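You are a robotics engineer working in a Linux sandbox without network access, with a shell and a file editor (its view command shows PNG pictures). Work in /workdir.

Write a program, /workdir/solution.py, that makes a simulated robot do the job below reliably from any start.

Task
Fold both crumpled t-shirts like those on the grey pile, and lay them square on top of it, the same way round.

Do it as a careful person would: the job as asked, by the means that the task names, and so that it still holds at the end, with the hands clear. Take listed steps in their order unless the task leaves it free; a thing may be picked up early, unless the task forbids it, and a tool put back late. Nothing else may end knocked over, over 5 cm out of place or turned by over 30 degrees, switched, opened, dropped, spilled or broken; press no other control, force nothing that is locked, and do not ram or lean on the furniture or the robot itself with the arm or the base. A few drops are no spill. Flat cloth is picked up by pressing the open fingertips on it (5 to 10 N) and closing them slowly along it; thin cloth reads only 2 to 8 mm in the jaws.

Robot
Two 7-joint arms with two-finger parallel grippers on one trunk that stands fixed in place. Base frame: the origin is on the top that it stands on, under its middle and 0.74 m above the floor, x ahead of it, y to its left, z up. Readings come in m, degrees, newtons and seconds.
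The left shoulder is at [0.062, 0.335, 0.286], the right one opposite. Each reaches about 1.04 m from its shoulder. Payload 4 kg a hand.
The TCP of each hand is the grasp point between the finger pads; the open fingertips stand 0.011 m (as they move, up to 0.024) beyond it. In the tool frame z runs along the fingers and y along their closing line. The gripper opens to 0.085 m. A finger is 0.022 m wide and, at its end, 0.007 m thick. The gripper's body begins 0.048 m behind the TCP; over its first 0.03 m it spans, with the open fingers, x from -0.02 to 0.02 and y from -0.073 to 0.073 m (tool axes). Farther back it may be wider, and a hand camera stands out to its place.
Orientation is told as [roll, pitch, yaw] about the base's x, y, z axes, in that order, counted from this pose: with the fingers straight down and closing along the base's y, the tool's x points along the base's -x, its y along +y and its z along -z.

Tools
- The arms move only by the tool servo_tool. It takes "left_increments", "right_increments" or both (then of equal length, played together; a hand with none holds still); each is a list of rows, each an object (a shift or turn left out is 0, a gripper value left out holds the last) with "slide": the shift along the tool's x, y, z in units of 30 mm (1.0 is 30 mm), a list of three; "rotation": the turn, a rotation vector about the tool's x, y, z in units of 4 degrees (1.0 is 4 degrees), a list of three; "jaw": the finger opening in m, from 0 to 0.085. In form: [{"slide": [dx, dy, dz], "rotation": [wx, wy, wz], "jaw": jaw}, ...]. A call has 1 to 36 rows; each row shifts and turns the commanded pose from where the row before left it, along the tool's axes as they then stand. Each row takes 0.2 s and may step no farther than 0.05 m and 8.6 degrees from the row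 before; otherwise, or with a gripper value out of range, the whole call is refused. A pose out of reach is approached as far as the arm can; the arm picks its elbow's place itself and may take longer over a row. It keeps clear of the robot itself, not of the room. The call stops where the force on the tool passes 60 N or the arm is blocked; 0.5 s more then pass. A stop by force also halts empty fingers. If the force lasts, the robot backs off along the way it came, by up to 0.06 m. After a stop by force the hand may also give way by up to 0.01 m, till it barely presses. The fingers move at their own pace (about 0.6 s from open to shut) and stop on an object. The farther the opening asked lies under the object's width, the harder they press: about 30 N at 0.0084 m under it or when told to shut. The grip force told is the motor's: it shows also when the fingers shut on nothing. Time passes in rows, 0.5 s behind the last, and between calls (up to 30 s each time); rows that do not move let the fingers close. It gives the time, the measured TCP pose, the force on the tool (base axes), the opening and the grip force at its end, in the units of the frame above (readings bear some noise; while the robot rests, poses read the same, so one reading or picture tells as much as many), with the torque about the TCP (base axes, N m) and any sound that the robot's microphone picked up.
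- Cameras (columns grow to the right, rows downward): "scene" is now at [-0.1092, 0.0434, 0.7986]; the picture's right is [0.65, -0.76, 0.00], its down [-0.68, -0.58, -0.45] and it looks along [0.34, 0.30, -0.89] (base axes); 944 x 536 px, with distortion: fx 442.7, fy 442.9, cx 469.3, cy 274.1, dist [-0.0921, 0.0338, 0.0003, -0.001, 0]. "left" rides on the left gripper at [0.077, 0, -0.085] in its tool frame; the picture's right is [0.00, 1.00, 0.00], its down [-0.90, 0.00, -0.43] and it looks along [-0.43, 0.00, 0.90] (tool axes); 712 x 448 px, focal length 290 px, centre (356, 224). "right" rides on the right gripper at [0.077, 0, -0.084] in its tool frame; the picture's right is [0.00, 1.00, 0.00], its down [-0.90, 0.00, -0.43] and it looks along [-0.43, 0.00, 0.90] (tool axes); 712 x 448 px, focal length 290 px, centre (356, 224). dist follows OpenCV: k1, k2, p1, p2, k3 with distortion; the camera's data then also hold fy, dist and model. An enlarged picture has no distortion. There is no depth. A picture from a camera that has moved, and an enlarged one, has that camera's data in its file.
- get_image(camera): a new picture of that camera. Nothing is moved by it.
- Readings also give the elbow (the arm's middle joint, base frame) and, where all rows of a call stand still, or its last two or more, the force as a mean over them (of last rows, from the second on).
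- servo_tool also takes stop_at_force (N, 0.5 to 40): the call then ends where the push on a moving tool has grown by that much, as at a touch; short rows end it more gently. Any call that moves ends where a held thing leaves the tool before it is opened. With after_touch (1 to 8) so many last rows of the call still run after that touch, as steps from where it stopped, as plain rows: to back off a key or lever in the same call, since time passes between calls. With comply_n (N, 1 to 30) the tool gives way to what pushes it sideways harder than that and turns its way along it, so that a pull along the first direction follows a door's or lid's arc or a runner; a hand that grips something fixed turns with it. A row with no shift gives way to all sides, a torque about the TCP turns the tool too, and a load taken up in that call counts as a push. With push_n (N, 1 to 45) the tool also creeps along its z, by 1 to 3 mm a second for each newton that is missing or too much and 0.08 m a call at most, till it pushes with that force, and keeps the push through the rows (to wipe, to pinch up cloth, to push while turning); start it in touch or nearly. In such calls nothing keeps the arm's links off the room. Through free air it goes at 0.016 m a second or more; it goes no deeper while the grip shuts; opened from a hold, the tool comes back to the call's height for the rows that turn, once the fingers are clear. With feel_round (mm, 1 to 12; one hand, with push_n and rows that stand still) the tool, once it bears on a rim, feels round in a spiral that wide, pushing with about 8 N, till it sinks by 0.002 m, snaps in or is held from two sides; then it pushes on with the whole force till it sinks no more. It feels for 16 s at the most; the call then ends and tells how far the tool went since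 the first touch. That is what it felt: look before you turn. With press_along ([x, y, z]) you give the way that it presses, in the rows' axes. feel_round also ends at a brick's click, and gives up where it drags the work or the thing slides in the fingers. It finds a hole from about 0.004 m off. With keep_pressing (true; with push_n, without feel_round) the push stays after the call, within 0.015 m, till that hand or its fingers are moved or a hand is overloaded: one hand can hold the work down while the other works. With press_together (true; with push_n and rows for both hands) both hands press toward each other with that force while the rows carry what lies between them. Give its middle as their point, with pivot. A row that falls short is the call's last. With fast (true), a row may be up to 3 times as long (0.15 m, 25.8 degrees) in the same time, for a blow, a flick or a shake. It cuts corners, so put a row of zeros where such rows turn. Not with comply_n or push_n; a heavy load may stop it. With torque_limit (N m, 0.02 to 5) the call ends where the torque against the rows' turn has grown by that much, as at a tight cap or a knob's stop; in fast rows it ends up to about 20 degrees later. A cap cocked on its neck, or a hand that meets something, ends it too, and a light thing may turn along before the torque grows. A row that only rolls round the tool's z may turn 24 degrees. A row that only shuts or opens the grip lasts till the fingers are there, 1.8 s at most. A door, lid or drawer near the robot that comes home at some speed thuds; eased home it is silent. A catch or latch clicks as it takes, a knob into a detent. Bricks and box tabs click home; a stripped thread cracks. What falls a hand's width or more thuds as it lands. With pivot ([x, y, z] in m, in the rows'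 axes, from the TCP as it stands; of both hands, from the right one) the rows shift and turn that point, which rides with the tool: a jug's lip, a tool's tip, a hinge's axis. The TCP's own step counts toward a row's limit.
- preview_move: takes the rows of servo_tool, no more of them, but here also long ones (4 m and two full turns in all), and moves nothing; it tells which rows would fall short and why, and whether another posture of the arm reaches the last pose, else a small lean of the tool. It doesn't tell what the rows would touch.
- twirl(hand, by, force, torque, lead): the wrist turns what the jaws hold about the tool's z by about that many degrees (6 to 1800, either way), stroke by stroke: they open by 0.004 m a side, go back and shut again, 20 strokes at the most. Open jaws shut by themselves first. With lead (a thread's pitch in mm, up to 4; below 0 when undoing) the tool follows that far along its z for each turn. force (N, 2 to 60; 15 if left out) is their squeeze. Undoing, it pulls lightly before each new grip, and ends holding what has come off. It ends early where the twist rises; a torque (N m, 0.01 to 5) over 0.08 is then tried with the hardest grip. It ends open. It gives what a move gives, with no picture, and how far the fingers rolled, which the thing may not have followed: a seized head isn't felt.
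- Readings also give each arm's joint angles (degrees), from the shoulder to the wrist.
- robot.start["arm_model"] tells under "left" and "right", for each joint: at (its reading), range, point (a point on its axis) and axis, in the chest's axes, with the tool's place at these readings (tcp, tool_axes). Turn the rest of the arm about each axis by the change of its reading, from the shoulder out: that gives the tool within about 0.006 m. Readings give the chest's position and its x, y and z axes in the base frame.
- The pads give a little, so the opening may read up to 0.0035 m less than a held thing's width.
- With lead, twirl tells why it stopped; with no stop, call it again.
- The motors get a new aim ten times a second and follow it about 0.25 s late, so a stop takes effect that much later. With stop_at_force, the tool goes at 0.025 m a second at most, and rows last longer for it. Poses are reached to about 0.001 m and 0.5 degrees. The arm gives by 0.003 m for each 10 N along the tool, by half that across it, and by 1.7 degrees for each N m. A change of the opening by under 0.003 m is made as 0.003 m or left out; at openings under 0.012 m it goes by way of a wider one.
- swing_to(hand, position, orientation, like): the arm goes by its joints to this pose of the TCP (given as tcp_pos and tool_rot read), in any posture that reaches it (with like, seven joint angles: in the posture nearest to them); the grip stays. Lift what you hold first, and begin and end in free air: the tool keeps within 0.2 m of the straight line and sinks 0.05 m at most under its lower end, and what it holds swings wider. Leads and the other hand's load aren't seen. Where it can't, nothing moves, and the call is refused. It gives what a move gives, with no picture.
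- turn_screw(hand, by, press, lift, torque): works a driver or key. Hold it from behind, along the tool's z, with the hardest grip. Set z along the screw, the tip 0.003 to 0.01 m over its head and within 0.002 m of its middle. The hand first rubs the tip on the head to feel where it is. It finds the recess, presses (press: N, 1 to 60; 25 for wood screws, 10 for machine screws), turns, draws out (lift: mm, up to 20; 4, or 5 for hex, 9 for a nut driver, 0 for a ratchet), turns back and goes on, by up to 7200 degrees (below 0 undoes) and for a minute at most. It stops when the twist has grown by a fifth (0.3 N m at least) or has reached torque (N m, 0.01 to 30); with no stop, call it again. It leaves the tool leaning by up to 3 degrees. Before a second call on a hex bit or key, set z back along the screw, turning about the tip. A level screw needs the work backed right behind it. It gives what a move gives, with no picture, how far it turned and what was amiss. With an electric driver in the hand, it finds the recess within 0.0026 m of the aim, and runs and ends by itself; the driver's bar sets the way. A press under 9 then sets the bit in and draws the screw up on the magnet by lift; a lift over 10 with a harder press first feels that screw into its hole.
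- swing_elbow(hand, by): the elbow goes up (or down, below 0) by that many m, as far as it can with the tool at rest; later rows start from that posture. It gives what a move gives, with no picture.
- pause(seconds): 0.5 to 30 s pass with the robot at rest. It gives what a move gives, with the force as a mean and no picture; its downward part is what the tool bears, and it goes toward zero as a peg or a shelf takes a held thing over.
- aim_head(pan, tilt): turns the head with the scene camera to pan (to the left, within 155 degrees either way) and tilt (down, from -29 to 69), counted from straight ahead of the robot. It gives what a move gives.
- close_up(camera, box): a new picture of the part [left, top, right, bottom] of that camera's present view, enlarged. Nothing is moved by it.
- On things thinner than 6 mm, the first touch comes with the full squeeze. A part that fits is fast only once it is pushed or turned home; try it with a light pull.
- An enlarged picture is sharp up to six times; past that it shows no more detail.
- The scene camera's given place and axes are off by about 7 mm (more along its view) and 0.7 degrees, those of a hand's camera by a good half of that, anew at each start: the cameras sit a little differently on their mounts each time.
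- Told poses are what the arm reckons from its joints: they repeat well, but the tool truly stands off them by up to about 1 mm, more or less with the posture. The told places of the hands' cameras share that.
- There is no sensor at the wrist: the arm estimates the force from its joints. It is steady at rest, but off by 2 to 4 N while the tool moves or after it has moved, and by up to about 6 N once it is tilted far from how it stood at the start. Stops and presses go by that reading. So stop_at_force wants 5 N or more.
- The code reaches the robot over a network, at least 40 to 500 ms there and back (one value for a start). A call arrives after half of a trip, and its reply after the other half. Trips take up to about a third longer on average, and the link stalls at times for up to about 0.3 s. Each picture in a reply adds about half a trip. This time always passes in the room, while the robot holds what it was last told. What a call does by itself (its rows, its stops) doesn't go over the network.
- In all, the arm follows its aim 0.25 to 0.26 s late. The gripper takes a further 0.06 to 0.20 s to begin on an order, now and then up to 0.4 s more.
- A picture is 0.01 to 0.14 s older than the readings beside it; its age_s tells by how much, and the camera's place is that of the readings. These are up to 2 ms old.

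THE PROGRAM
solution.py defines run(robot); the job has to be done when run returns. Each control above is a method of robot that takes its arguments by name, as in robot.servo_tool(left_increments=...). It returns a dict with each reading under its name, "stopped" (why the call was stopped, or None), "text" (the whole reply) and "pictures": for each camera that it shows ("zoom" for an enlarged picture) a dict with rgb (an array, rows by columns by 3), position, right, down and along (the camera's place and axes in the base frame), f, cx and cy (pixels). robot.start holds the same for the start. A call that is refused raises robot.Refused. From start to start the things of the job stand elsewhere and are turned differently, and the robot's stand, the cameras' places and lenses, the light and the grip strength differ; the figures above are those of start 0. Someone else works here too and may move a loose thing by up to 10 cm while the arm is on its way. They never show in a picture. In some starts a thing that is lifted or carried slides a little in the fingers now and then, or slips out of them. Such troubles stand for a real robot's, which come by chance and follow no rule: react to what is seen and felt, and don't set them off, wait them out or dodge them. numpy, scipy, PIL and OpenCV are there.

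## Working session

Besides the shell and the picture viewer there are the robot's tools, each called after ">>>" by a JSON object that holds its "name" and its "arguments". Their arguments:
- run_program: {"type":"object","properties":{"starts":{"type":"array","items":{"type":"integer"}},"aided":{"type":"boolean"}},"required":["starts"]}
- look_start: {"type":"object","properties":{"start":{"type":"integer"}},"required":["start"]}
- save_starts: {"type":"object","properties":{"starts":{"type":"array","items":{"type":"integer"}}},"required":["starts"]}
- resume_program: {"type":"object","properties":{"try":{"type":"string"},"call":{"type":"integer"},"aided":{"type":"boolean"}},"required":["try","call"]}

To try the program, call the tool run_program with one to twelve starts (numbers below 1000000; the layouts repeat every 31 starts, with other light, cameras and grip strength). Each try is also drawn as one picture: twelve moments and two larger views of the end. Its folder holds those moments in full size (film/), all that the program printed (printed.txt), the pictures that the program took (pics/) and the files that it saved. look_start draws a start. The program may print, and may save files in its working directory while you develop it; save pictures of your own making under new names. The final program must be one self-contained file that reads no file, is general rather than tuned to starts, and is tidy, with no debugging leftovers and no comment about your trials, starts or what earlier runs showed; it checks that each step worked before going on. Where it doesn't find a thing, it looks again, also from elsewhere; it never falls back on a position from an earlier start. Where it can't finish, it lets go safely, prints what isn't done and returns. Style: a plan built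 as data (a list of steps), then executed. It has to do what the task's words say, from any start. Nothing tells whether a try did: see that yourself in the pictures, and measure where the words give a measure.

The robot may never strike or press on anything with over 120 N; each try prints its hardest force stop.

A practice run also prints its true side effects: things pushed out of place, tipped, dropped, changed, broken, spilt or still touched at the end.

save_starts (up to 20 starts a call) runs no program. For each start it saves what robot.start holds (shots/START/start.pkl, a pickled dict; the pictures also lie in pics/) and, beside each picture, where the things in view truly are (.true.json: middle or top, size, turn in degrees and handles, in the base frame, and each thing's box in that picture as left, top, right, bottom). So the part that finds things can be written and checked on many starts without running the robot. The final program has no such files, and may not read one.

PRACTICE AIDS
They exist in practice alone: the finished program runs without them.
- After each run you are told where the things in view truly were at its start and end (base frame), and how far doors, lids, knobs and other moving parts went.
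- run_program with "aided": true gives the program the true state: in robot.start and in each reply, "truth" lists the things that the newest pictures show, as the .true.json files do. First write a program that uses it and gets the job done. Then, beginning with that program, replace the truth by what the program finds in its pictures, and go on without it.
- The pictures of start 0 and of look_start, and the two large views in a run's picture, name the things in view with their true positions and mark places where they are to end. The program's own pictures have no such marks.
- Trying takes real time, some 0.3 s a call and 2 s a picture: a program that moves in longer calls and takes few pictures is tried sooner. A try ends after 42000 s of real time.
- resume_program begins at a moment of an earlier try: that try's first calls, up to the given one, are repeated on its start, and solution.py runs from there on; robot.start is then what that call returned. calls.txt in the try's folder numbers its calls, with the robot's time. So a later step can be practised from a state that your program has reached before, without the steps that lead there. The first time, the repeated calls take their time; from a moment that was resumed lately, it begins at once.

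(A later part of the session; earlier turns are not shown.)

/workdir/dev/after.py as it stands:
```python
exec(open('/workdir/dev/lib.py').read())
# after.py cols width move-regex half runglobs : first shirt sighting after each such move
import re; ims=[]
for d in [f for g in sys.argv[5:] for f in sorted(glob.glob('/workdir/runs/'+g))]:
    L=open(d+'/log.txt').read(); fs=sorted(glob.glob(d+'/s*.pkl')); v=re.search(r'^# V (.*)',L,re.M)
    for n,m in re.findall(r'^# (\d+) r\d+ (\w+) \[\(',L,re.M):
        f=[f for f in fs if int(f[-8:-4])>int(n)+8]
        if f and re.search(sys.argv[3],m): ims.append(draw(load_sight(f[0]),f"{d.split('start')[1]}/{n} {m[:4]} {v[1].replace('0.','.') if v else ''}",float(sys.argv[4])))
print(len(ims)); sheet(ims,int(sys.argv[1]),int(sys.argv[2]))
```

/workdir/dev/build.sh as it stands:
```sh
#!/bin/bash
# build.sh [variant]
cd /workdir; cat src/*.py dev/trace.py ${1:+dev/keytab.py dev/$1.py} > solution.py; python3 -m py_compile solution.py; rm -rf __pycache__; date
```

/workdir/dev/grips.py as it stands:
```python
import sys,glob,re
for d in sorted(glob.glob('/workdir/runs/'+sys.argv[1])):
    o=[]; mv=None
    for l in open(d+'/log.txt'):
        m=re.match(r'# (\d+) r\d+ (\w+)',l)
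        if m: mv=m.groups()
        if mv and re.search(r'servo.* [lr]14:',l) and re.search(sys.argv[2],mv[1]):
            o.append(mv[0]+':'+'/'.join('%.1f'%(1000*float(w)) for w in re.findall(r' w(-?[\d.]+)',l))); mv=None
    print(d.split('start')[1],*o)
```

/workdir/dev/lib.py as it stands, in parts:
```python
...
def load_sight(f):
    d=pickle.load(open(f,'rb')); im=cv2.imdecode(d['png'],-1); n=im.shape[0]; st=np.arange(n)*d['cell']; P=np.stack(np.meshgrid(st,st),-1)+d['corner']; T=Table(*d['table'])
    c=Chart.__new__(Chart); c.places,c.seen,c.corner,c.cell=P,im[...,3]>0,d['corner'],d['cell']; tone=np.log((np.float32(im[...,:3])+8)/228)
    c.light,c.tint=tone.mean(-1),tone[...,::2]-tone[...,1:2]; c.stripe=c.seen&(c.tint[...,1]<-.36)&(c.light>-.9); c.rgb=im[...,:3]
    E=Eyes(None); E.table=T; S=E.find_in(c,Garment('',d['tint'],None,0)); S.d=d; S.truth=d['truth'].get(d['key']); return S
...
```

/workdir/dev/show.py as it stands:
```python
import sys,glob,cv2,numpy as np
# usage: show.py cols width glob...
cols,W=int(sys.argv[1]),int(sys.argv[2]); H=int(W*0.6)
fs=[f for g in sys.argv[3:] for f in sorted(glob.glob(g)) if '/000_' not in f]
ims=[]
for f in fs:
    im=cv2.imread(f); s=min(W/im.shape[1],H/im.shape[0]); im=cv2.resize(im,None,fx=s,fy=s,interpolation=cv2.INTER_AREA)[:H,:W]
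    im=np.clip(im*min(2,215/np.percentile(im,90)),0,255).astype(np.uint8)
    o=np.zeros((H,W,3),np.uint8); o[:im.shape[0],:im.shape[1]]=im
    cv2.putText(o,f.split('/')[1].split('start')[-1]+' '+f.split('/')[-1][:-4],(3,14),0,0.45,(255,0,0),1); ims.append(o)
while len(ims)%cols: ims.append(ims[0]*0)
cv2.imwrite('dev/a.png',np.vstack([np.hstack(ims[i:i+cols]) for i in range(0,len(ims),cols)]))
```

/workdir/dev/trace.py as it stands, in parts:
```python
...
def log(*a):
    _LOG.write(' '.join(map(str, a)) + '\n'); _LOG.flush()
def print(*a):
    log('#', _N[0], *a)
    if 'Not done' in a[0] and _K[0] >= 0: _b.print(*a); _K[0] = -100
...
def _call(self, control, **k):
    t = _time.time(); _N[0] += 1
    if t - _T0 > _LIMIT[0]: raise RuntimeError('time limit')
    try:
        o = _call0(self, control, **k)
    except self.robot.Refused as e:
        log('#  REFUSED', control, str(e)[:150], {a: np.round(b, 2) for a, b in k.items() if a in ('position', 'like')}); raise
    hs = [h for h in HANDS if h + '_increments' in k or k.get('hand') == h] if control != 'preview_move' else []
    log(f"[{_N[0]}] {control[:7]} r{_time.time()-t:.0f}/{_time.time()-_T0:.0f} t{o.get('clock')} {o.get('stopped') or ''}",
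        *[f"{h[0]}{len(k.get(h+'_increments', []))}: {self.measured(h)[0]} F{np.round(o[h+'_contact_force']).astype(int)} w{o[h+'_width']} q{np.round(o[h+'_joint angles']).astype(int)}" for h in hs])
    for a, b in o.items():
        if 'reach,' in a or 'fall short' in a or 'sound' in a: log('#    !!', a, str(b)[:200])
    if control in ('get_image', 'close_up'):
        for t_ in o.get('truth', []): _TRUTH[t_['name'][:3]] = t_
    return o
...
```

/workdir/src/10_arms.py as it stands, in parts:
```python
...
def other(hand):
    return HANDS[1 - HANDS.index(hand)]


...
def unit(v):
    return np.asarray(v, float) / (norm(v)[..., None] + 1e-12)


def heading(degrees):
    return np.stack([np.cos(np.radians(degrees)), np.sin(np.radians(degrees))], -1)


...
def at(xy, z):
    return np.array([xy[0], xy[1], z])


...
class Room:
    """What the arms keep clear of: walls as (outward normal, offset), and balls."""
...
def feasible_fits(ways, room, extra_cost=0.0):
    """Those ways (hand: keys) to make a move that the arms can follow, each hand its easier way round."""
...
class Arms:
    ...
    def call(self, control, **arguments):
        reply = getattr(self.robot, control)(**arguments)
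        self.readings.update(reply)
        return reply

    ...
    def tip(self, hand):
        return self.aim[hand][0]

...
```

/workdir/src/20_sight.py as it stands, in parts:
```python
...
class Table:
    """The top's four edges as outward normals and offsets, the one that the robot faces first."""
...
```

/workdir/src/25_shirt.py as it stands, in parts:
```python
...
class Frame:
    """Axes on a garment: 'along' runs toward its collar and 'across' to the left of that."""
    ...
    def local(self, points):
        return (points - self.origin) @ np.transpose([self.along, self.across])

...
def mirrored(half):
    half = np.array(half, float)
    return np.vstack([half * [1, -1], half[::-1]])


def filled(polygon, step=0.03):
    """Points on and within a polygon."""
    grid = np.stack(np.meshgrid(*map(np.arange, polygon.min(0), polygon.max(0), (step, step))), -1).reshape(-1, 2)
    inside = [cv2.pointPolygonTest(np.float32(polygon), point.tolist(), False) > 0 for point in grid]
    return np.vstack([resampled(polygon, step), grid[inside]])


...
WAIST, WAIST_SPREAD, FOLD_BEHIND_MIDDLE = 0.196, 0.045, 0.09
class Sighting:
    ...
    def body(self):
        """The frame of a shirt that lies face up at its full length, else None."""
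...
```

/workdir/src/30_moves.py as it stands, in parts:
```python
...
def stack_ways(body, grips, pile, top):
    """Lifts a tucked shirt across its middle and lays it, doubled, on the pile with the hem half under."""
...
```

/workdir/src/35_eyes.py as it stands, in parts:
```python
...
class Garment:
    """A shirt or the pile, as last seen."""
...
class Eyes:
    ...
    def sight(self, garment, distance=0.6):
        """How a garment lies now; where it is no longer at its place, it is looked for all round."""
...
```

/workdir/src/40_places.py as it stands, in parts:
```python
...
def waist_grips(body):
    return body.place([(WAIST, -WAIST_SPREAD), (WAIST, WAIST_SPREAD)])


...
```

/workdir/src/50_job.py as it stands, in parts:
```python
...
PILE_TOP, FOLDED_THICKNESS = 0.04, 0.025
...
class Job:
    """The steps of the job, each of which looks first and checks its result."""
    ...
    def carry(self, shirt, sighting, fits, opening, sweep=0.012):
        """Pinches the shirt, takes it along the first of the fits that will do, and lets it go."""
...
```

View /workdir/dev/a.png

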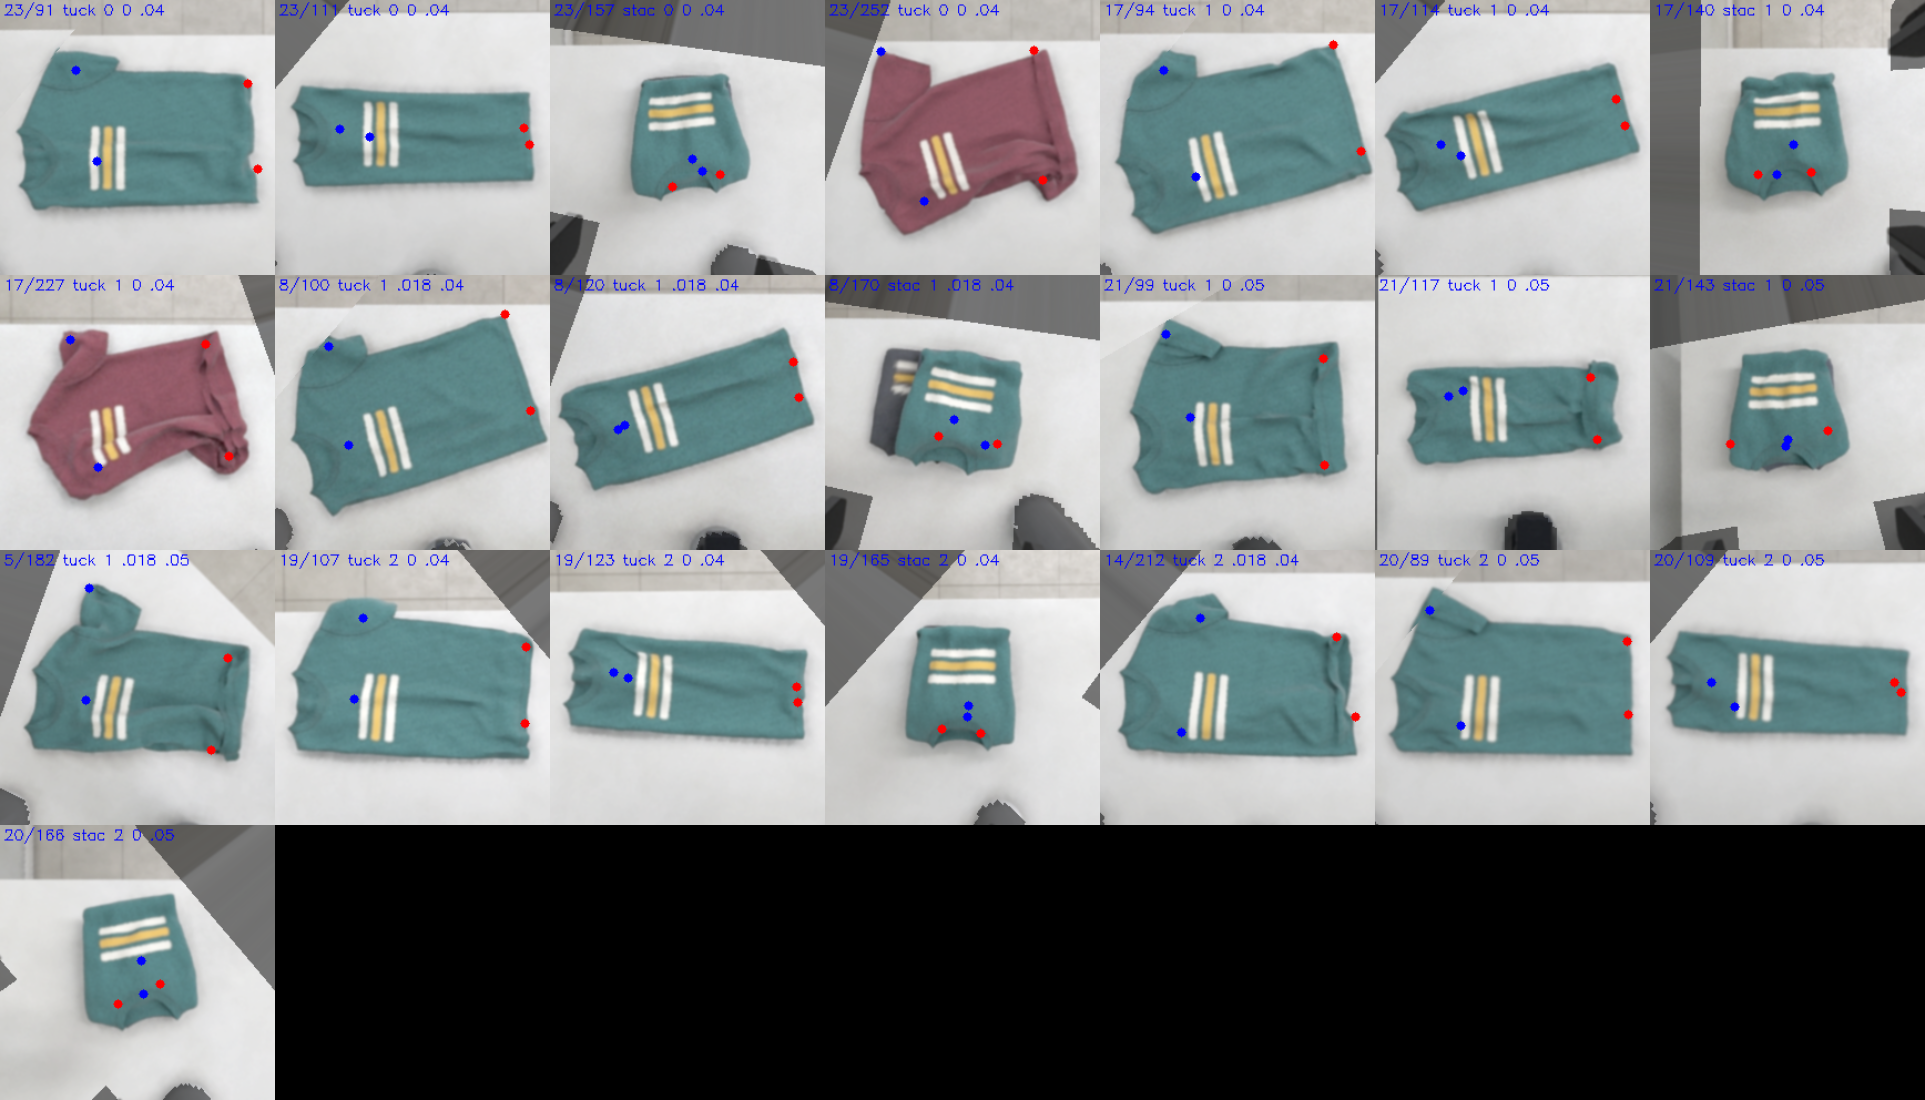

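```bash
cd /workdir && export OMP_NUM_THREADS=1 && awk '/^\[16[0-9]\]/{p=1} /^\[190\]/{p=0} p' runs/024_start8/log.txt | cut -c1-250 | tail -32; echo; grep -A1 -B4 blocked runs/024_start15/log.txt | head -14 | cut -c1-400; grep blocked runs/024_start8/log.txt | head -1 | cut -c1-400; cat dev/t6.py
```

```text
  sight fol [0.282 0.53 ] 0 {'name': 'folded grey t-shirt', 'centre': [0.283, 0.574, 0.01], 'size': [0.189, 0.229, 0.021], 'yaw': 81.0, 'tilt': 0, 'foot_top_z': [-0.002, 0.022]}
[165] swing_t r3/2371 t470.4  l0: [0.5  0.33 0.3 ] F[-1  0  1] w0.0848 q[-1 18  0 82  0 80  0]
[166] swing_t r2/2373 t473.8  r0: [0.236 0.003 0.48 ] F[-1  2  0] w0.0853 q[55  3 -5 68 -2 98  9]
[167] get_ima r1/2374 tNone 
  sight tea [0.255 0.056] 0 [[[0.28, -0.146, 0.002], [0.345, -0.136, 0.001], [0.23, 0.167, 0.021], [0.223, 0.18, 0.001]], [0.208, 0.256, 0.008], 0.53, 0.032]
[168] swing_t r2/2376 t477.7  r0: [ 0.5   -0.33   0.299] F[ 1  2 -1] w0.0853 q[ 1 18  1 82  0 80  1]
[169] swing_t r4/2380 t483.1  l0: [0.301 0.477 0.33 ] F[0 1 0] w0.0848 q[-18  -4   1 103  11  82 -92]
[170] get_ima r1/2381 tNone 
  sight fol [0.284 0.519] 0 {'name': 'folded grey t-shirt', 'centre': [0.283, 0.574, 0.01], 'size': [0.189, 0.229, 0.021], 'yaw': 81.0, 'tilt': 0, 'foot_top_z': [-0.002, 0.022]}
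# 170 r2381 stack [('lr', 10.9, 1.0)]
[171] swing_t r4/2385 t489.2  l0: [0.5  0.33 0.3 ] F[-1  0 -1] w0.0848 q[ 0 18 -1 82  0 80  0]
[172] servo_t r1/2386 t490.2  l1: [0.5  0.33 0.3 ] F[-1  0 -1] w0.0548 q[ 0 18 -1 82  0 80  0] r1: [ 0.5  -0.33  0.3 ] F[ 1  2 -1] w0.0553 q[ 1 18  1 82  0 80  1]
[173] swing_t r2/2388 t493.3  l0: [0.301 0.064 0.158] F[0 1 1] w0.0548 q[ 36  24  -1 104 -13  65 -47]
[174] swing_t r4/2391 t499.2  r0: [0.225 0.042 0.158] F[ 0  2 -1] w0.0553 q[  87   18   -1  119   41   44 -102]
[175] preview r0/2392 tNone 
[176] get_ima r1/2392 tNone 
[177] get_ima r1/2393 tNone 
[178] servo_t r1/2394 t501.1  l4: [0.301 0.064 0.028] F[-2 -1  1] w0.0548 q[ 34  37  -3 114 -16  40 -40] r4: [0.225 0.041 0.028] F[0 2 1] w0.0553 q[ 104   38   22  129   67   16 -136]
[179] servo_t r148/2542 t511.1  l14: [0.301 0.064 0.027] F[-1  0  1] w0.0073 q[ 34  37  -3 114 -16  40 -40] r14: [0.225 0.041 0.029] F[0 2 0] w0.0047 q[ 104   38   22  129   67   16 -136]
[180] servo_t r167/2709 t519.1  l36: [0.194 0.543 0.207] F[0 0 1] w0.0067 q[-20   9  53 117 -12  70  -4] r36: [0.184 0.464 0.207] F[-1  0  0] w0.0045 q[ 70  56 -11  41 -12  58  13]
[181] servo_t r88/2797 t522.5  l14: [0.374 0.518 0.06 ] F[-1  2  1] w0.0073 q[-16  38  38 111 -40  59  -4] r14: [0.365 0.439 0.061] F[-1  2  0] w0.0045 q[60 68 -8 39 -8 49 24]
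[182] servo_t r51/2847 t524.9  l7: [0.386 0.517 0.11 ] F[0 1 1] w0.026 q[-14  34  40 107 -35  65 -10] r7: [0.376 0.437 0.11 ] F[ 0  0 -1] w0.0255 q[60 66 -8 34 -8 56 23]
[183] servo_t r5/2853 t526.3  l3: [0.374 0.518 0.22 ] F[-1 -1  0] w0.026 q[ -6  21  46 100 -24  76 -23] r3: [0.364 0.439 0.222] F[ 0  2 -1] w0.0255 q[64 55 -4 39 -8 56 20]
[184] swing_t r3/2856 t529.9  r0: [ 0.499 -0.33   0.3  ] F[ 0  2 -1] w0.0255 q[ 0 18  0 82  0 80  0]
[185] servo_t r1/2856 t531.0  l1: [0.374 0.518 0.22 ] F[-1 -1  0] w0.0848 q[ -6  21  46 100 -24  76 -23]
[186] swing_t r4/2860 t536.0  l0: [0.265 0.524 0.332] F[-2  1  0] w0.0848 q[-50  -2   2 100  -6  85  61]
[187] get_ima r1/2861 tNone 
  sight tea [0.282 0.49 ] 0 [[[0.225, 0.425, 0.054], [0.238, 0.531, 0.055], [0.269, 0.503, 0.055], [0.222, 0.448, 0.052]], [0.191, 0.518, 0.043], 0.29, 0.083]
[188] swing_t r3/2864 t540.3  l0: [-0.069  0.689  0.48 ] F[-2  0 -1] w0.0848 q[-102    3    9   68   -1   98    1]
[189] get_ima r1/2865 tNone 
  sight red [-0.087  0.741] 0 [[[-0.066, 0.718, 0.001], [0.025, 0.869, 0.002], [0.059, 0.858, 0.001], [-0.219, 0.577, 0.004]], [-0.046, 0.739, 0.044], 0.32, 0.045]
# 189 r2879 haul [('l', 13.8, 0.7), ('l', 14.1, 0.7)]

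[26] get_ima r1/269 tNone 
[27] servo_t r5/274 t105.5  l4: [0.167 0.026 0.029] F[0 1 0] w0.0348 q[ 71  30  -1 128   4  24  41]
[28] servo_t r80/354 t110.4  l14: [0.167 0.027 0.024] F[0 1 0] w0.0035 q[ 72  30   1 128   2  23  43]
[29] servo_t r118/472 t119.0  l36: [0.155 0.764 0.601] F[ 0 -1 -1] w0.0032 q[ 47 -23  77  46  40 109  70]
[30] servo_t r85/557 t124.5 stopped in row 21 (left hand): the arm was blocked (upper arm on something outside); the commanded pose is now the measured one l24: [0.024 0.701 0.13 ] F[ 0 -1  0] w0.0032 q[ 26 -49  95 116  50  64  49]
# 30 Setback in 'set the second shirt aside': stopped in row 21 (left hand): the arm was blocked (upper arm on something outside); the commanded pose is now the measured one
[31] servo_t r26/583 t126.2  l1: [0.023 0.702 0.16 ] F[ 0 -1  0] w0.0032 q[ 24 -47  92 113  46  68  52] r1: [ 0.5  -0.33  0.3 ] F[1 0 0] w0.0853 q[ 0 18  0 82  0 80  0]
--
[43] get_ima r1/805 tNone 
[44] servo_t r5/810 t161.1  l4: [ 0.33  -0.219  0.029] F[1 1 0] w0.0348 q[ 64  54   0  69   3  56 -58]
[45] servo_t r71/881 t165.6  l14: [ 0.33  -0.218  0.023] F[ 2  0 -1] w0.0041 q[ 64  54  -1  69   3  55 -58]
[46] servo_t r111/992 t173.5  l36: [0.241 0.581 0.601] F[ 1 -2  0] w0.0035 q[ 32 -16  47  55  27 116 -42]
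[47] servo_t r82/1074 t179.6 stopped in row 28 (left hand): the arm was blocked (upper arm on something outside); the commanded pose is now the measured one l29: [0.015 0.583 0.074] F[ 1  0 -1] w0.0035 q[ 27 -53 103 125  48  67 -60]
# 47 Setback in 'set the second shirt aside': stopped in row 28 (left hand): the arm was blocked (upper arm on something outside); the commanded pose is now the measured one
[28] servo_t r111/580 t108.6 stopped in row 23 (left hand): the arm was blocked; the commanded pose is now the measured one l23: [-0.225  0.594  0.047] F[-2  1  1] w0.0027 q[  3 -52 111 122  72  62  42]
exec(open('/workdir/dev/lib.py').read())
for f in sorted(glob.glob('runs/021_start12/s*.pkl')):
    d=pickle.load(open(f,'rb'))
    if d['by'] in('find_pile','stack','survey'):
        S=load_sight(f); T=S.truth
        try: F,lo,hi=S.packet(); print(f[-9:],d['key'],F.origin,round(F.collar,1),lo,hi,T.get('corners') or T)
        except Setback: pass
```

```bash
cd /workdir && export OMP_NUM_THREADS=1 && cat > dev/t6.py <<'EOF'
exec(open('/workdir/dev/lib.py').read())
import re
for d in [f for g in sys.argv[1:] for f in sorted(glob.glob('/workdir/runs/'+g))]:
    L=open(d+'/log.txt').read(); fs=sorted(glob.glob(d+'/s*.pkl'))
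    for n in re.findall(r'^# (\d+) r\d+ stack \[\(',L,re.M):
      for f in [f for f in fs if int(f[-8:-4])>int(n)+8][:1]:
        S=load_sight(f); T=S.truth; G=S.d['truth']['fol']; P=Frame(np.array(G['centre'][:2]),G['yaw']+90); o=P.local(S.outline)*1000
        w=[np.ptp(o[np.abs(o[:,0]-a)<4,1]) if (np.abs(o[:,0]-a)<4).any() else 0 for a in(-80,-40,0,40,70)]
        print(d.split('start')[1],n,'lo',o.min(0).round(),'hi',o.max(0).round(),'w',np.round(w),'true',(P.local(np.array(T['corners'])[:,:2])*1000).round().astype(int).tolist(),'neck',(P.local(np.array(T['neck'])[:2])*1000).round(),T['top_z'],[k for k in T if k not in('name','centre','corners','own_corners','neck','top_z','lies_open')])
EOF
python3 dev/t6.py '024*'; for s in 8 19 20; do awk '/tow_pile/{p=7} p>0{p--; if($2=="servo_t")print} /tow_pile/{q=12} q>0{q--; if(!p&&($2=="servo_t"||$1=="sight"))print}' runs/024_start$s/log.txt | grep -v 'l1:' | sed -E 's/ q\[.*//; s/r[0-9]+\/[0-9]+ t[0-9.]+//; s/stopped in.*measured one/STOP/; s/.name.*centre.//; s/.size.*yaw.//; s/.tilt.*//; s/servo_t//' | uniq | cut -c1-150; done
```

```text
17 140 lo [-115. -112.] hi [112. 107.] w [168. 188. 202. 218. 212.] true [[92, -100], [79, 107], [-115, 78], [-99, -89]] neck [101.  10.] 0.082 []
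19 165 lo [-119.  -82.] hi [103. 113.] w [165. 174. 186. 193. 194.] true [[87, 116], [-111, 88], [-98, -71], [101, -79]] neck [97. 19.] 0.083 []
20 166 lo [-130.  -97.] hi [ 97. 105.] w [172. 185. 196. 200. 196.] true [[86, -101], [83, 95], [-119, 78], [-115, -84]] neck [91.  6.] 0.08 []
21 143 lo [-117.  -99.] hi [100. 113.] w [158. 175. 198. 211. 206.] true [[89, -93], [65, 115], [-110, 69], [-102, -77]] neck [90. -3.] 0.085 []
23 157 lo [-114. -103.] hi [104. 110.] w [160. 181. 197. 212. 205.] true [[99, -101], [78, 105], [-109, 71], [-101, -81]] neck [96. -3.] 0.078 []
8 170 lo [-118.  -27.] hi [ 96. 190.] w [183. 197. 212. 213. 210.] true [[73, 196], [-116, 177], [-109, -1], [85, -17]] neck [84. 69.] 0.083 []
[145]    l4: [0.275 0.84  0.064] F[1 0 1] w0.06
[146]   stopped in row 14 (left hand): the force on the tool changed by as much as was asked; the commanded pose now lies on the row's line, as far al
[147]    l18: [0.278 0.64  0.199] F[-1  0  1] w0.06
[157]    l4: [0.284 0.678 0.066] F[0 1 2] w0.06
[158]   stopped in row 14 (left hand): the force on the tool changed by as much as was asked; the commanded pose now lies on the row's line, as far al
[159]    l19: [0.278 0.439 0.199] F[-1  1  2] w0.06
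[146]    l4: [0.335 0.644 0.065] F[0 1 2] w0.0599
[147]   stopped in row 13 (left hand): the force on the tool changed by as much as was asked; the commanded pose now lies on the row's line, as far al
[148]    l14: [0.341 0.504 0.2  ] F[-1  1 -1] w0.0599
  sight fol [0.345 0.564] 0 {: [0.338, 0.573, 0.01], : 84.0, 
[156]    l4: [0.343 0.528 0.065] F[0 1 2] w0.0599
[157]   stopped in row 14 (left hand): the force on the tool changed by as much as was asked; the commanded pose now lies on the row's line, as far al
[158]    l16: [0.344 0.364 0.2  ] F[ 1  0 -2] w0.0599
  sight fol [0.345 0.408] 0 {: [0.339, 0.421, 0.01], : 82.0, 
[134]    l4: [0.331 0.65  0.065] F[-1  1 -1] w0.0601
[135]   stopped in row 14 (left hand): the force on the tool changed by as much as was asked; the commanded pose now lies on the row's line, as far al
[136]    l14: [0.336 0.519 0.201] F[-1  0 -3] w0.0601
  sight fol [0.333 0.572] 0 {: [0.327, 0.569, 0.01], : 91.0, 
[144]    l4: [0.333 0.534 0.065] F[-2  1  0] w0.0601
[145]   stopped in row 12 (left hand): the force on the tool changed by as much as was asked; the commanded pose now lies on the row's line, as far al
[146]    l14: [0.338 0.389 0.2  ] F[ 0  0 -2] w0.0601
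  sight fol [0.331 0.466] 0 {: [0.332, 0.465, 0.01], : 91.0, 
[151]    r1: [ 0.5  -0.33  0.3 ] F[-1  2  2] w0.0605
[154]    r4: [0.336 0.429 0.065] F[-1 -1  4] w0.0605
[155]   stopped in row 14 (right hand): the force on the tool changed by as much as was asked; the commanded pose now lies on the row's line, as far a
[156]    r9: [0.344 0.39  0.2  ] F[0 0 4] w0.0605
  sight fol [0.334 0.436] 0 {: [0.334, 0.433, 0.01], : 97.0, 
```

```bash
cd /workdir && export OMP_NUM_THREADS=1 && python3 dev/grips.py '024*' stack | grep :; python3 dev/grips.py '024*' tuck | grep :; cat > dev/pic.py <<'EOF'
import sys,glob,re,cv2,numpy as np
# pic.py cols width crop(l,t,r,b) run:call ... : the picture taken by that logged call
ims=[]; l,t,r,b=eval(sys.argv[3])
for a in sys.argv[4:]:
    d,n=a.split(':'); d=glob.glob('/workdir/runs/'+d.replace('/','_start'))[0]; C=[int(x) for x in re.findall(r'^\[(\d+)\] (?:get_ima|close_u)',open(d+'/log.txt').read(),re.M)]
    F=[f for f in sorted(glob.glob(d+'/pics/*.png'),key=lambda f:int(f.split('/')[-1].split('_')[0])) if '/000_' not in f]; i=max(i for i,c in enumerate(C) if c<=int(n))
    im=cv2.imread(F[i])[t:b,l:r]; im=np.uint8(255*np.clip(im/np.percentile(im,98),0,1)**.7); W=int(sys.argv[2]); im=cv2.resize(im,(W,W*(b-t)//(r-l)),interpolation=cv2.INTER_CUBIC); cv2.putText(im,a,(3,14),0,.5,(255,0,0),1); ims.append(im)
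c=int(sys.argv[1])
while len(ims)%c: ims.append(ims[0]*0)
cv2.imwrite('/workdir/dev/a.png',np.vstack([np.hstack(ims[i:i+c]) for i in range(0,len(ims),c)]))
EOF
ls runs/024_start19/film; python3 - <<'EOF'
import cv2,numpy as np,glob
print([cv2.imread(f).shape for f in sorted(glob.glob('/workdir/runs/024_start19/film/*'))][-3:],cv2.imread('/workdir/runs/024_start19/film.png').shape)
EOF
```

```text
17 140:5.9/7.7
19 165:7.6/7.3
20 166:6.0/7.5
21 143:5.6/7.1
23 157:6.5/5.9
8 170:7.3/4.7
14 212:3.0/2.3 228:3.4/3.0
17 94:3.3/3.3 114:3.3/3.3 227:3.3/2.4
19 107:4.5/2.5 123:4.5/2.8
20 89:3.6/2.9 109:3.2/2.9
21 99:3.1/7.1 117:2.8/4.0
23 91:3.2/4.0 111:3.6/2.9 252:3.6/2.3
5 182:2.9/1.9
8 100:3.2/3.5 120:3.2/2.7
00_0s.png
01_14s.png
02_50s.png
03_110s.png
04_141s.png
05_185s.png
06_254s.png
07_321s.png
08_398s.png
09_498s.png
10_665s.png
11_791s.png
[(400, 640, 3), (400, 640, 3), (400, 640, 3)] (1000, 1280, 3)
```

View /workdir/runs/024_start19/film.png

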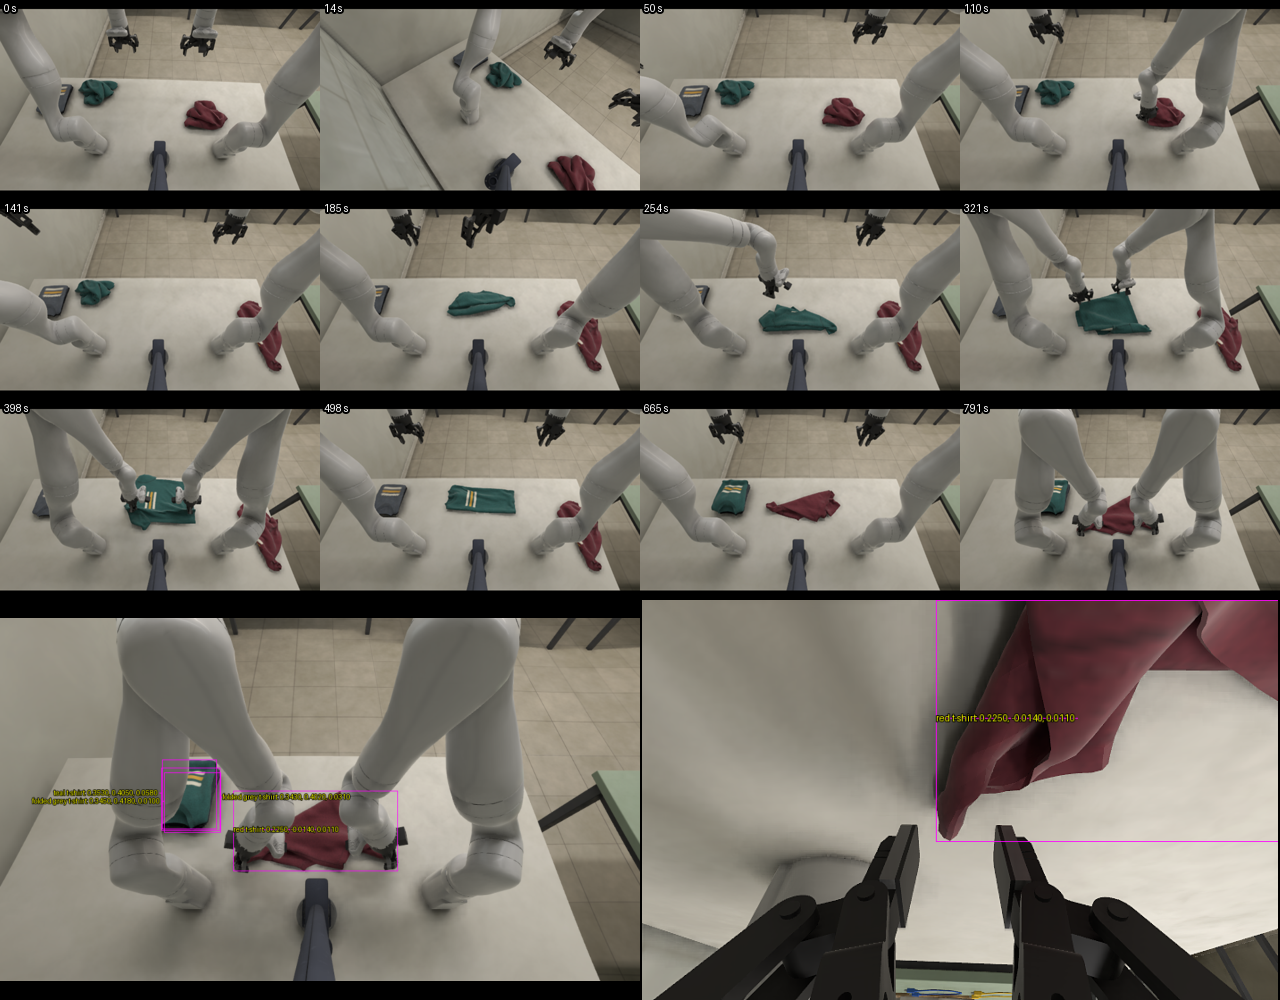

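```bash
cd /workdir && export OMP_NUM_THREADS=1 && grep -B8 '^# 157' runs/024_start23/log.txt | cut -c1-200 | tail -5; sed -n '155,160p' runs/024_start23/calls.txt | cut -c1-120
cat >> dev/trace.py <<'EOF'
def resumed_job(robot, home, pile, shirt='tea', where=(.28, .05)):
    job = Job(robot); N = heading(home[2] - 180 + np.arange(4) * 90.); job.eyes.table = Table(N, N @ home[:2] + [.181, .2, .61, 1.39])
    job.shirts = [Garment(shirt, np.array([.58, .15] if shirt == 'red' else [-.46, .02]), np.array(where), .005)]
    job.home = Frame(np.array(home[:2]), home[2]); job.pile_pose = job.stacking_pose = Frame(np.array(pile[:2]), pile[2])
    job.pile = Garment('pile', None, np.array(pile[:2]), PILE_TOP); job.pile_shape = filled(mirrored([(-.112, .093), (.112, .093)])); job.pile_under_print = Frame(np.array([.052, 0]), 0)
    return job
def report(job, shirt, P, top):
    shirt.middle, shirt.height = P.origin, top + .015; S = job.eyes.sight(shirt, .45); o = P.local(S.outline) * 1000; T = _TRUTH['red' if shirt.tint[0] > 0 else 'tea']
    mm = lambda k: (P.local(np.array(T[k])[:, :2]) * 1000).round().astype(int).tolist()
    _b.print('lo', o.min(0).round(), 'hi', o.max(0).round(), 'w', np.round([np.ptp(o[np.abs(o[:, 0] - a) < 4, 1]) for a in (-80, -40, 0, 40, 70)]), 'true', mm('corners'), 'own', mm('own_corners'), T['top_z'])
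EOF
cat > dev/v4.py <<'EOF'
SPREAD,OPEN,ARCH,TWIST,PULL,PICS=.04,.055,0,0,0,1
def variant(robot):
    global WAIST_SPREAD; WAIST_SPREAD=SPREAD
    job=resumed_job(robot,(.329,.675,180),(.33,.43,180)); sh=job.shirts[0]; A=job.arms
    S=job.eyes.sight(sh); B=S.body(); G=_TRUTH['fol']; P=Frame(np.array(G['centre'][:2]),G['yaw']+90)
    ways=list(stack_ways(B,waist_grips(B),P,PILE_TOP)); fit=feasible_fits(ways,Room(job.eyes.table.walls))[0]
    _b.print([[k.lean.round().tolist() for k in (p[1],p[-6],p[-2])] for p in fit.paths.values()])
    old={h:[k.tip.copy() for k in p] for h,p in fit.paths.items()}
    for h,p in fit.paths.items():
        for i,k in enumerate(p):
            if i>=2:
                out=unit((old[h][i]-old[other(h)][i])[:2]); k.lean=k.lean+ARCH*out; k.tip=k.tip+at(PULL*out,0); k.closing+=TWIST*(1 if h=='left' else -1)
    f0=A.follow
    def follow(Q,**k):
        if len(list(Q.values())[0])>4 and PICS:
            for sl,box in ((slice(0,2),[340,110,580,250]),(slice(2,-4),[0,110,320,290])):
                f0({h:p[sl] for h,p in Q.items()}); A.call('close_up',camera='scene',box=box)
            Q={h:p[-4:] for h,p in Q.items()}
        f0(Q,**k)
    A.follow=follow
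    job.carry(sh,S,[fit],OPEN); report(job,sh,P,PILE_TOP)
EOF
dev/build.sh v4
```

```text
[155] swing_t r2/1956 t403.9  r0: [ 0.5  -0.33  0.3 ] F[-1  1  1] w0.0851 q[ 1 18  2 82 -1 80  1]
[156] swing_t r4/1960 t409.3  l0: [0.342 0.377 0.33 ] F[1 0 0] w0.0851 q[  5  -4   2 103  10  82 -94]
[157] get_ima r1/1961 tNone 
  sight fol [0.336 0.429] 0 {'name': 'folded grey t-shirt', 'centre': [0.332, 0.433, 0.01], 'size': [0.189, 0.229, 0.021], 'yaw': 92.0, 'tilt': 0, 'foot_top_z': [-0.002, 0.022]}
# 157 r1961 stack [('lr', 7.0, 0.4)]
155 409.3 s swing_to
156 409.4 s get_image
157 415.3 s swing_to
158 416.4 s servo_tool
159 418.9 s swing_to
160 425.3 s swing_to
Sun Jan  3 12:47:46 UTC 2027
```

>>> {"name": "resume_program", "arguments": {"try": "024_start23", "call": 157, "aided": true}}

```text
start 23: the program ran to its end; ended at 478 s after 22 calls; force stops 0; side effects: tee pile was pushed out of place; tee pile was pushed out of place; picture: runs/025_start23/film.png
truly, at the start (base frame, m): red t-shirt middle [0.291, -0.217, 0.026], its own corners (two of the hem, then the upper outer ends) [[0.273, -0.212, 0.001], [0.313, -0.265, 0.001], [0.34, -0.299, 0.005], [0.216, -0.152, 0.001]], the middle of its top edge [0.305, -0.331, 0.001], 24% lying open; teal t-shirt middle [0.348, 0.378, 0.026], its own corners (two of the hem, then the upper outer ends) [[0.366, 0.37, 0.001], [0.335, 0.429, 0.001], [0.315, 0.467, 0.005], [0.411, 0.301, 0.001]], the middle of its top edge [0.354, 0.493, 0.001], 24% lying open
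truly, at the end (base frame, m): red t-shirt middle [0.15, -0.594, 0.012], its own corners (two of the hem, then the upper outer ends) [[0.191, -0.723, -0.025], [0.34, -0.608, 0.002], [0.324, -0.585, 0.001], [-0.049, -0.621, 0.018]], the middle of its top edge [0.137, -0.593, 0.018], 43% lying open; teal t-shirt middle [0.355, 0.529, 0.051], its own corners (two of the hem, then the upper outer ends) [[0.275, 0.518, 0.052], [0.279, 0.586, 0.029], [0.302, 0.534, 0.056], [0.32, 0.535, 0.047]], the middle of its top edge [0.254, 0.544, 0.03], 26% lying open; folded grey t-shirt middle [0.345, 0.447, 0.031], turned 84.0 degrees; folded grey t-shirt middle [0.338, 0.518, 0.01], turned 84.0 degrees
[[[22.0, -0.0], [2.0, 8.0], [2.0, 9.0]], [[-23.0, 0.0], [-1.0, -37.0], [-9.0, -33.0]]]
lo [-113. -103.] hi [103.  83.] w [150. 164. 175. 185. 184.] true [[89, 85], [-103, 73], [-117, -81], [84, -105]] own [[63, 7], [66, -61], [37, -12], [20, -15]] 0.08
```

```bash
cd /workdir && export OMP_NUM_THREADS=1 && python3 dev/grips.py '025*' variant; python3 dev/show.py 3 640 runs/025_start23/pics/*zoom.png $(ls runs/025_start23/pics/*.png | tail -1)
```

```text
23 2:6.5/5.9
```

View /workdir/dev/a.png

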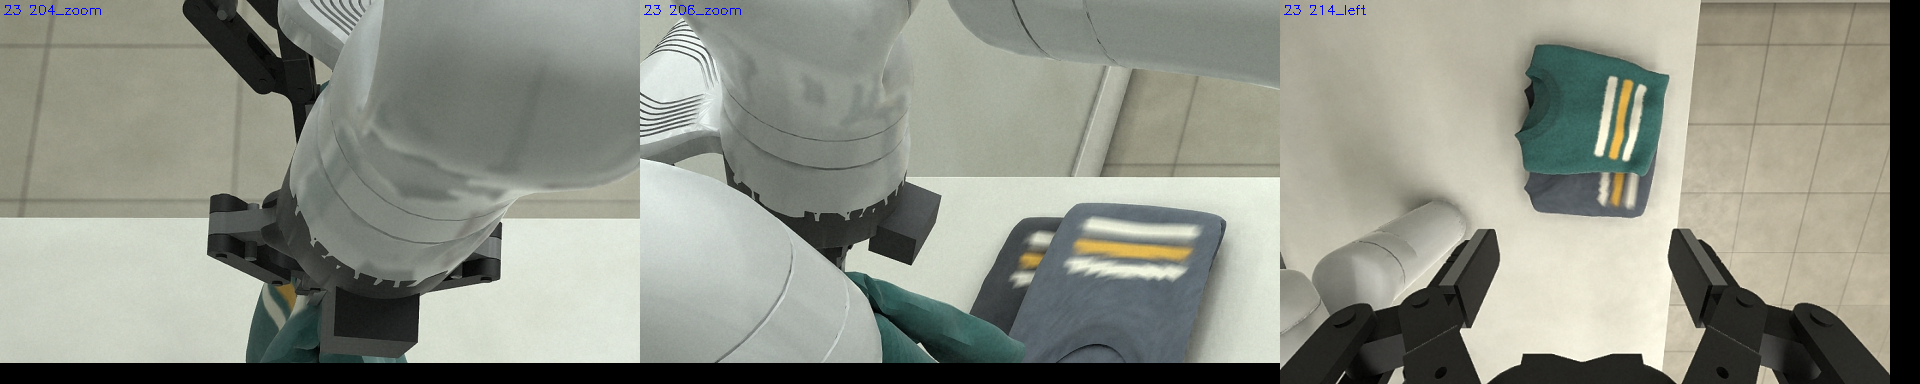

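```bash
cd /workdir && sed -i "s/G=_TRUTH\['fol'\]; P=Frame.*/P=Frame(np.array([.345,.447]),176)/" dev/v4.py && cat > dev/set.sh <<'EOF'
#!/bin/bash
# set.sh variant values : rewrites the values on the variant's first line and builds
cd /workdir; sed -i "1s/=.*/=$2/" dev/$1.py; dev/build.sh $1
EOF
chmod +x dev/set.sh; dev/set.sh v4 .04,.055,0,0,0,0
```

```text
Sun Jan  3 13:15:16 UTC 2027
```

>>> {"name": "resume_program", "arguments": {"try": "024_start23", "call": 157, "aided": true}}

```text
start 23: the program ran to its end; ended at 473 s after 19 calls; force stops 0; side effects: tee pile was pushed out of place; tee pile was pushed out of place; picture: runs/026_start23/film.png
truly, at the start (base frame, m): red t-shirt middle [0.291, -0.217, 0.026], its own corners (two of the hem, then the upper outer ends) [[0.273, -0.212, 0.001], [0.313, -0.265, 0.001], [0.34, -0.299, 0.005], [0.216, -0.152, 0.001]], the middle of its top edge [0.305, -0.331, 0.001], 24% lying open; teal t-shirt middle [0.348, 0.378, 0.026], its own corners (two of the hem, then the upper outer ends) [[0.366, 0.37, 0.001], [0.335, 0.429, 0.001], [0.315, 0.467, 0.005], [0.411, 0.301, 0.001]], the middle of its top edge [0.354, 0.493, 0.001], 24% lying open
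truly, at the end (base frame, m): red t-shirt middle [0.15, -0.594, 0.012], its own corners (two of the hem, then the upper outer ends) [[0.191, -0.723, -0.025], [0.34, -0.608, 0.002], [0.324, -0.585, 0.001], [-0.049, -0.621, 0.018]], the middle of its top edge [0.137, -0.593, 0.018], 43% lying open; teal t-shirt middle [0.358, 0.448, 0.059], its own corners (two of the hem, then the upper outer ends) [[0.277, 0.423, 0.05], [0.286, 0.491, 0.067], [0.308, 0.437, 0.064], [0.316, 0.448, 0.047]], the middle of its top edge [0.26, 0.454, 0.043], 25% lying open; folded grey t-shirt middle [0.352, 0.445, 0.031], turned 85.0 degrees; folded grey t-shirt middle [0.342, 0.514, 0.01], turned 86.0 degrees
[[[22.0, -0.0], [5.0, 18.0], [4.0, 18.0]], [[-23.0, 0.0], [-1.0, -26.0], [-4.0, -26.0]]]
lo [-109.  -94.] hi [101.  99.] w [163. 169. 181. 191. 192.] true [[90, -86], [78, 106], [-107, 72], [-100, -85]] own [[66, 29], [62, -40], [36, 13], [29, 1]] 0.088
```

```bash
cd /workdir; dev/set.sh v4 .04,.055,12,0,0.002,0
```

```text
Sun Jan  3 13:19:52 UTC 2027
```

>>> {"name": "resume_program", "arguments": {"try": "024_start23", "call": 157, "aided": true}}

```text
start 23: the program ran to its end; ended at 476 s after 19 calls; force stops 0; side effects: tee pile was pushed out of place; tee pile was pushed out of place; picture: runs/027_start23/film.png
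truly, at the start (base frame, m): red t-shirt middle [0.291, -0.217, 0.026], its own corners (two of the hem, then the upper outer ends) [[0.273, -0.212, 0.001], [0.313, -0.265, 0.001], [0.34, -0.299, 0.005], [0.216, -0.152, 0.001]], the middle of its top edge [0.305, -0.331, 0.001], 24% lying open; teal t-shirt middle [0.348, 0.378, 0.026], its own corners (two of the hem, then the upper outer ends) [[0.366, 0.37, 0.001], [0.335, 0.429, 0.001], [0.315, 0.467, 0.005], [0.411, 0.301, 0.001]], the middle of its top edge [0.354, 0.493, 0.001], 24% lying open
truly, at the end (base frame, m): red t-shirt middle [0.15, -0.594, 0.012], its own corners (two of the hem, then the upper outer ends) [[0.191, -0.723, -0.025], [0.34, -0.608, 0.002], [0.324, -0.585, 0.001], [-0.049, -0.621, 0.018]], the middle of its top edge [0.137, -0.593, 0.018], 43% lying open; teal t-shirt middle [0.357, 0.452, 0.059], its own corners (two of the hem, then the upper outer ends) [[0.279, 0.455, 0.061], [0.277, 0.482, 0.056], [0.317, 0.453, 0.069], [0.314, 0.483, 0.064]], the middle of its top edge [0.257, 0.459, 0.043], 25% lying open; folded grey t-shirt middle [0.351, 0.446, 0.031], turned 85.0 degrees; folded grey t-shirt middle [0.342, 0.516, 0.01], turned 85.0 degrees
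[[[22.0, -0.0], [5.0, 18.0], [4.0, 18.0]], [[-23.0, 0.0], [-1.0, -26.0], [-4.0, -26.0]]]
lo [-111. -101.] hi [104.  89.] w [160. 163. 175. 186. 191.] true [[83, 96], [-109, 72], [-107, -80], [90, -97]] own [[66, -3], [70, -30], [28, -4], [33, -34]] 0.085
```

```bash
cd /workdir; dev/set.sh v4 .04,.055,0,0,0.008,0
```

```text
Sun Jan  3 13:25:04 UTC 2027
```

>>> {"name": "resume_program", "arguments": {"try": "024_start23", "call": 157, "aided": true}}

```text
start 23: the program ran to its end; ended at 475 s after 19 calls; force stops 0; side effects: tee pile was pushed out of place; tee pile was pushed out of place; picture: runs/028_start23/film.png
truly, at the start (base frame, m): red t-shirt middle [0.291, -0.217, 0.026], its own corners (two of the hem, then the upper outer ends) [[0.273, -0.212, 0.001], [0.313, -0.265, 0.001], [0.34, -0.299, 0.005], [0.216, -0.152, 0.001]], the middle of its top edge [0.305, -0.331, 0.001], 24% lying open; teal t-shirt middle [0.348, 0.378, 0.026], its own corners (two of the hem, then the upper outer ends) [[0.366, 0.37, 0.001], [0.335, 0.429, 0.001], [0.315, 0.467, 0.005], [0.411, 0.301, 0.001]], the middle of its top edge [0.354, 0.493, 0.001], 24% lying open
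truly, at the end (base frame, m): red t-shirt middle [0.15, -0.594, 0.012], its own corners (two of the hem, then the upper outer ends) [[0.191, -0.723, -0.025], [0.34, -0.608, 0.002], [0.324, -0.585, 0.001], [-0.049, -0.621, 0.018]], the middle of its top edge [0.137, -0.593, 0.018], 43% lying open; teal t-shirt middle [0.357, 0.449, 0.058], its own corners (two of the hem, then the upper outer ends) [[0.277, 0.43, 0.064], [0.28, 0.496, 0.066], [0.317, 0.452, 0.064], [0.319, 0.452, 0.05]], the middle of its top edge [0.26, 0.46, 0.045], 26% lying open; folded grey t-shirt middle [0.352, 0.445, 0.031], turned 84.0 degrees; folded grey t-shirt middle [0.343, 0.515, 0.01], turned 85.0 degrees
[[[22.0, -0.0], [5.0, 18.0], [4.0, 18.0]], [[-23.0, 0.0], [-1.0, -26.0], [-4.0, -26.0]]]
lo [-110. -101.] hi [102.  92.] w [166. 168. 183. 191. 189.] true [[93, -93], [85, 92], [-107, 77], [-107, -83]] own [[67, 22], [68, -44], [28, -3], [26, -3]] 0.087
```

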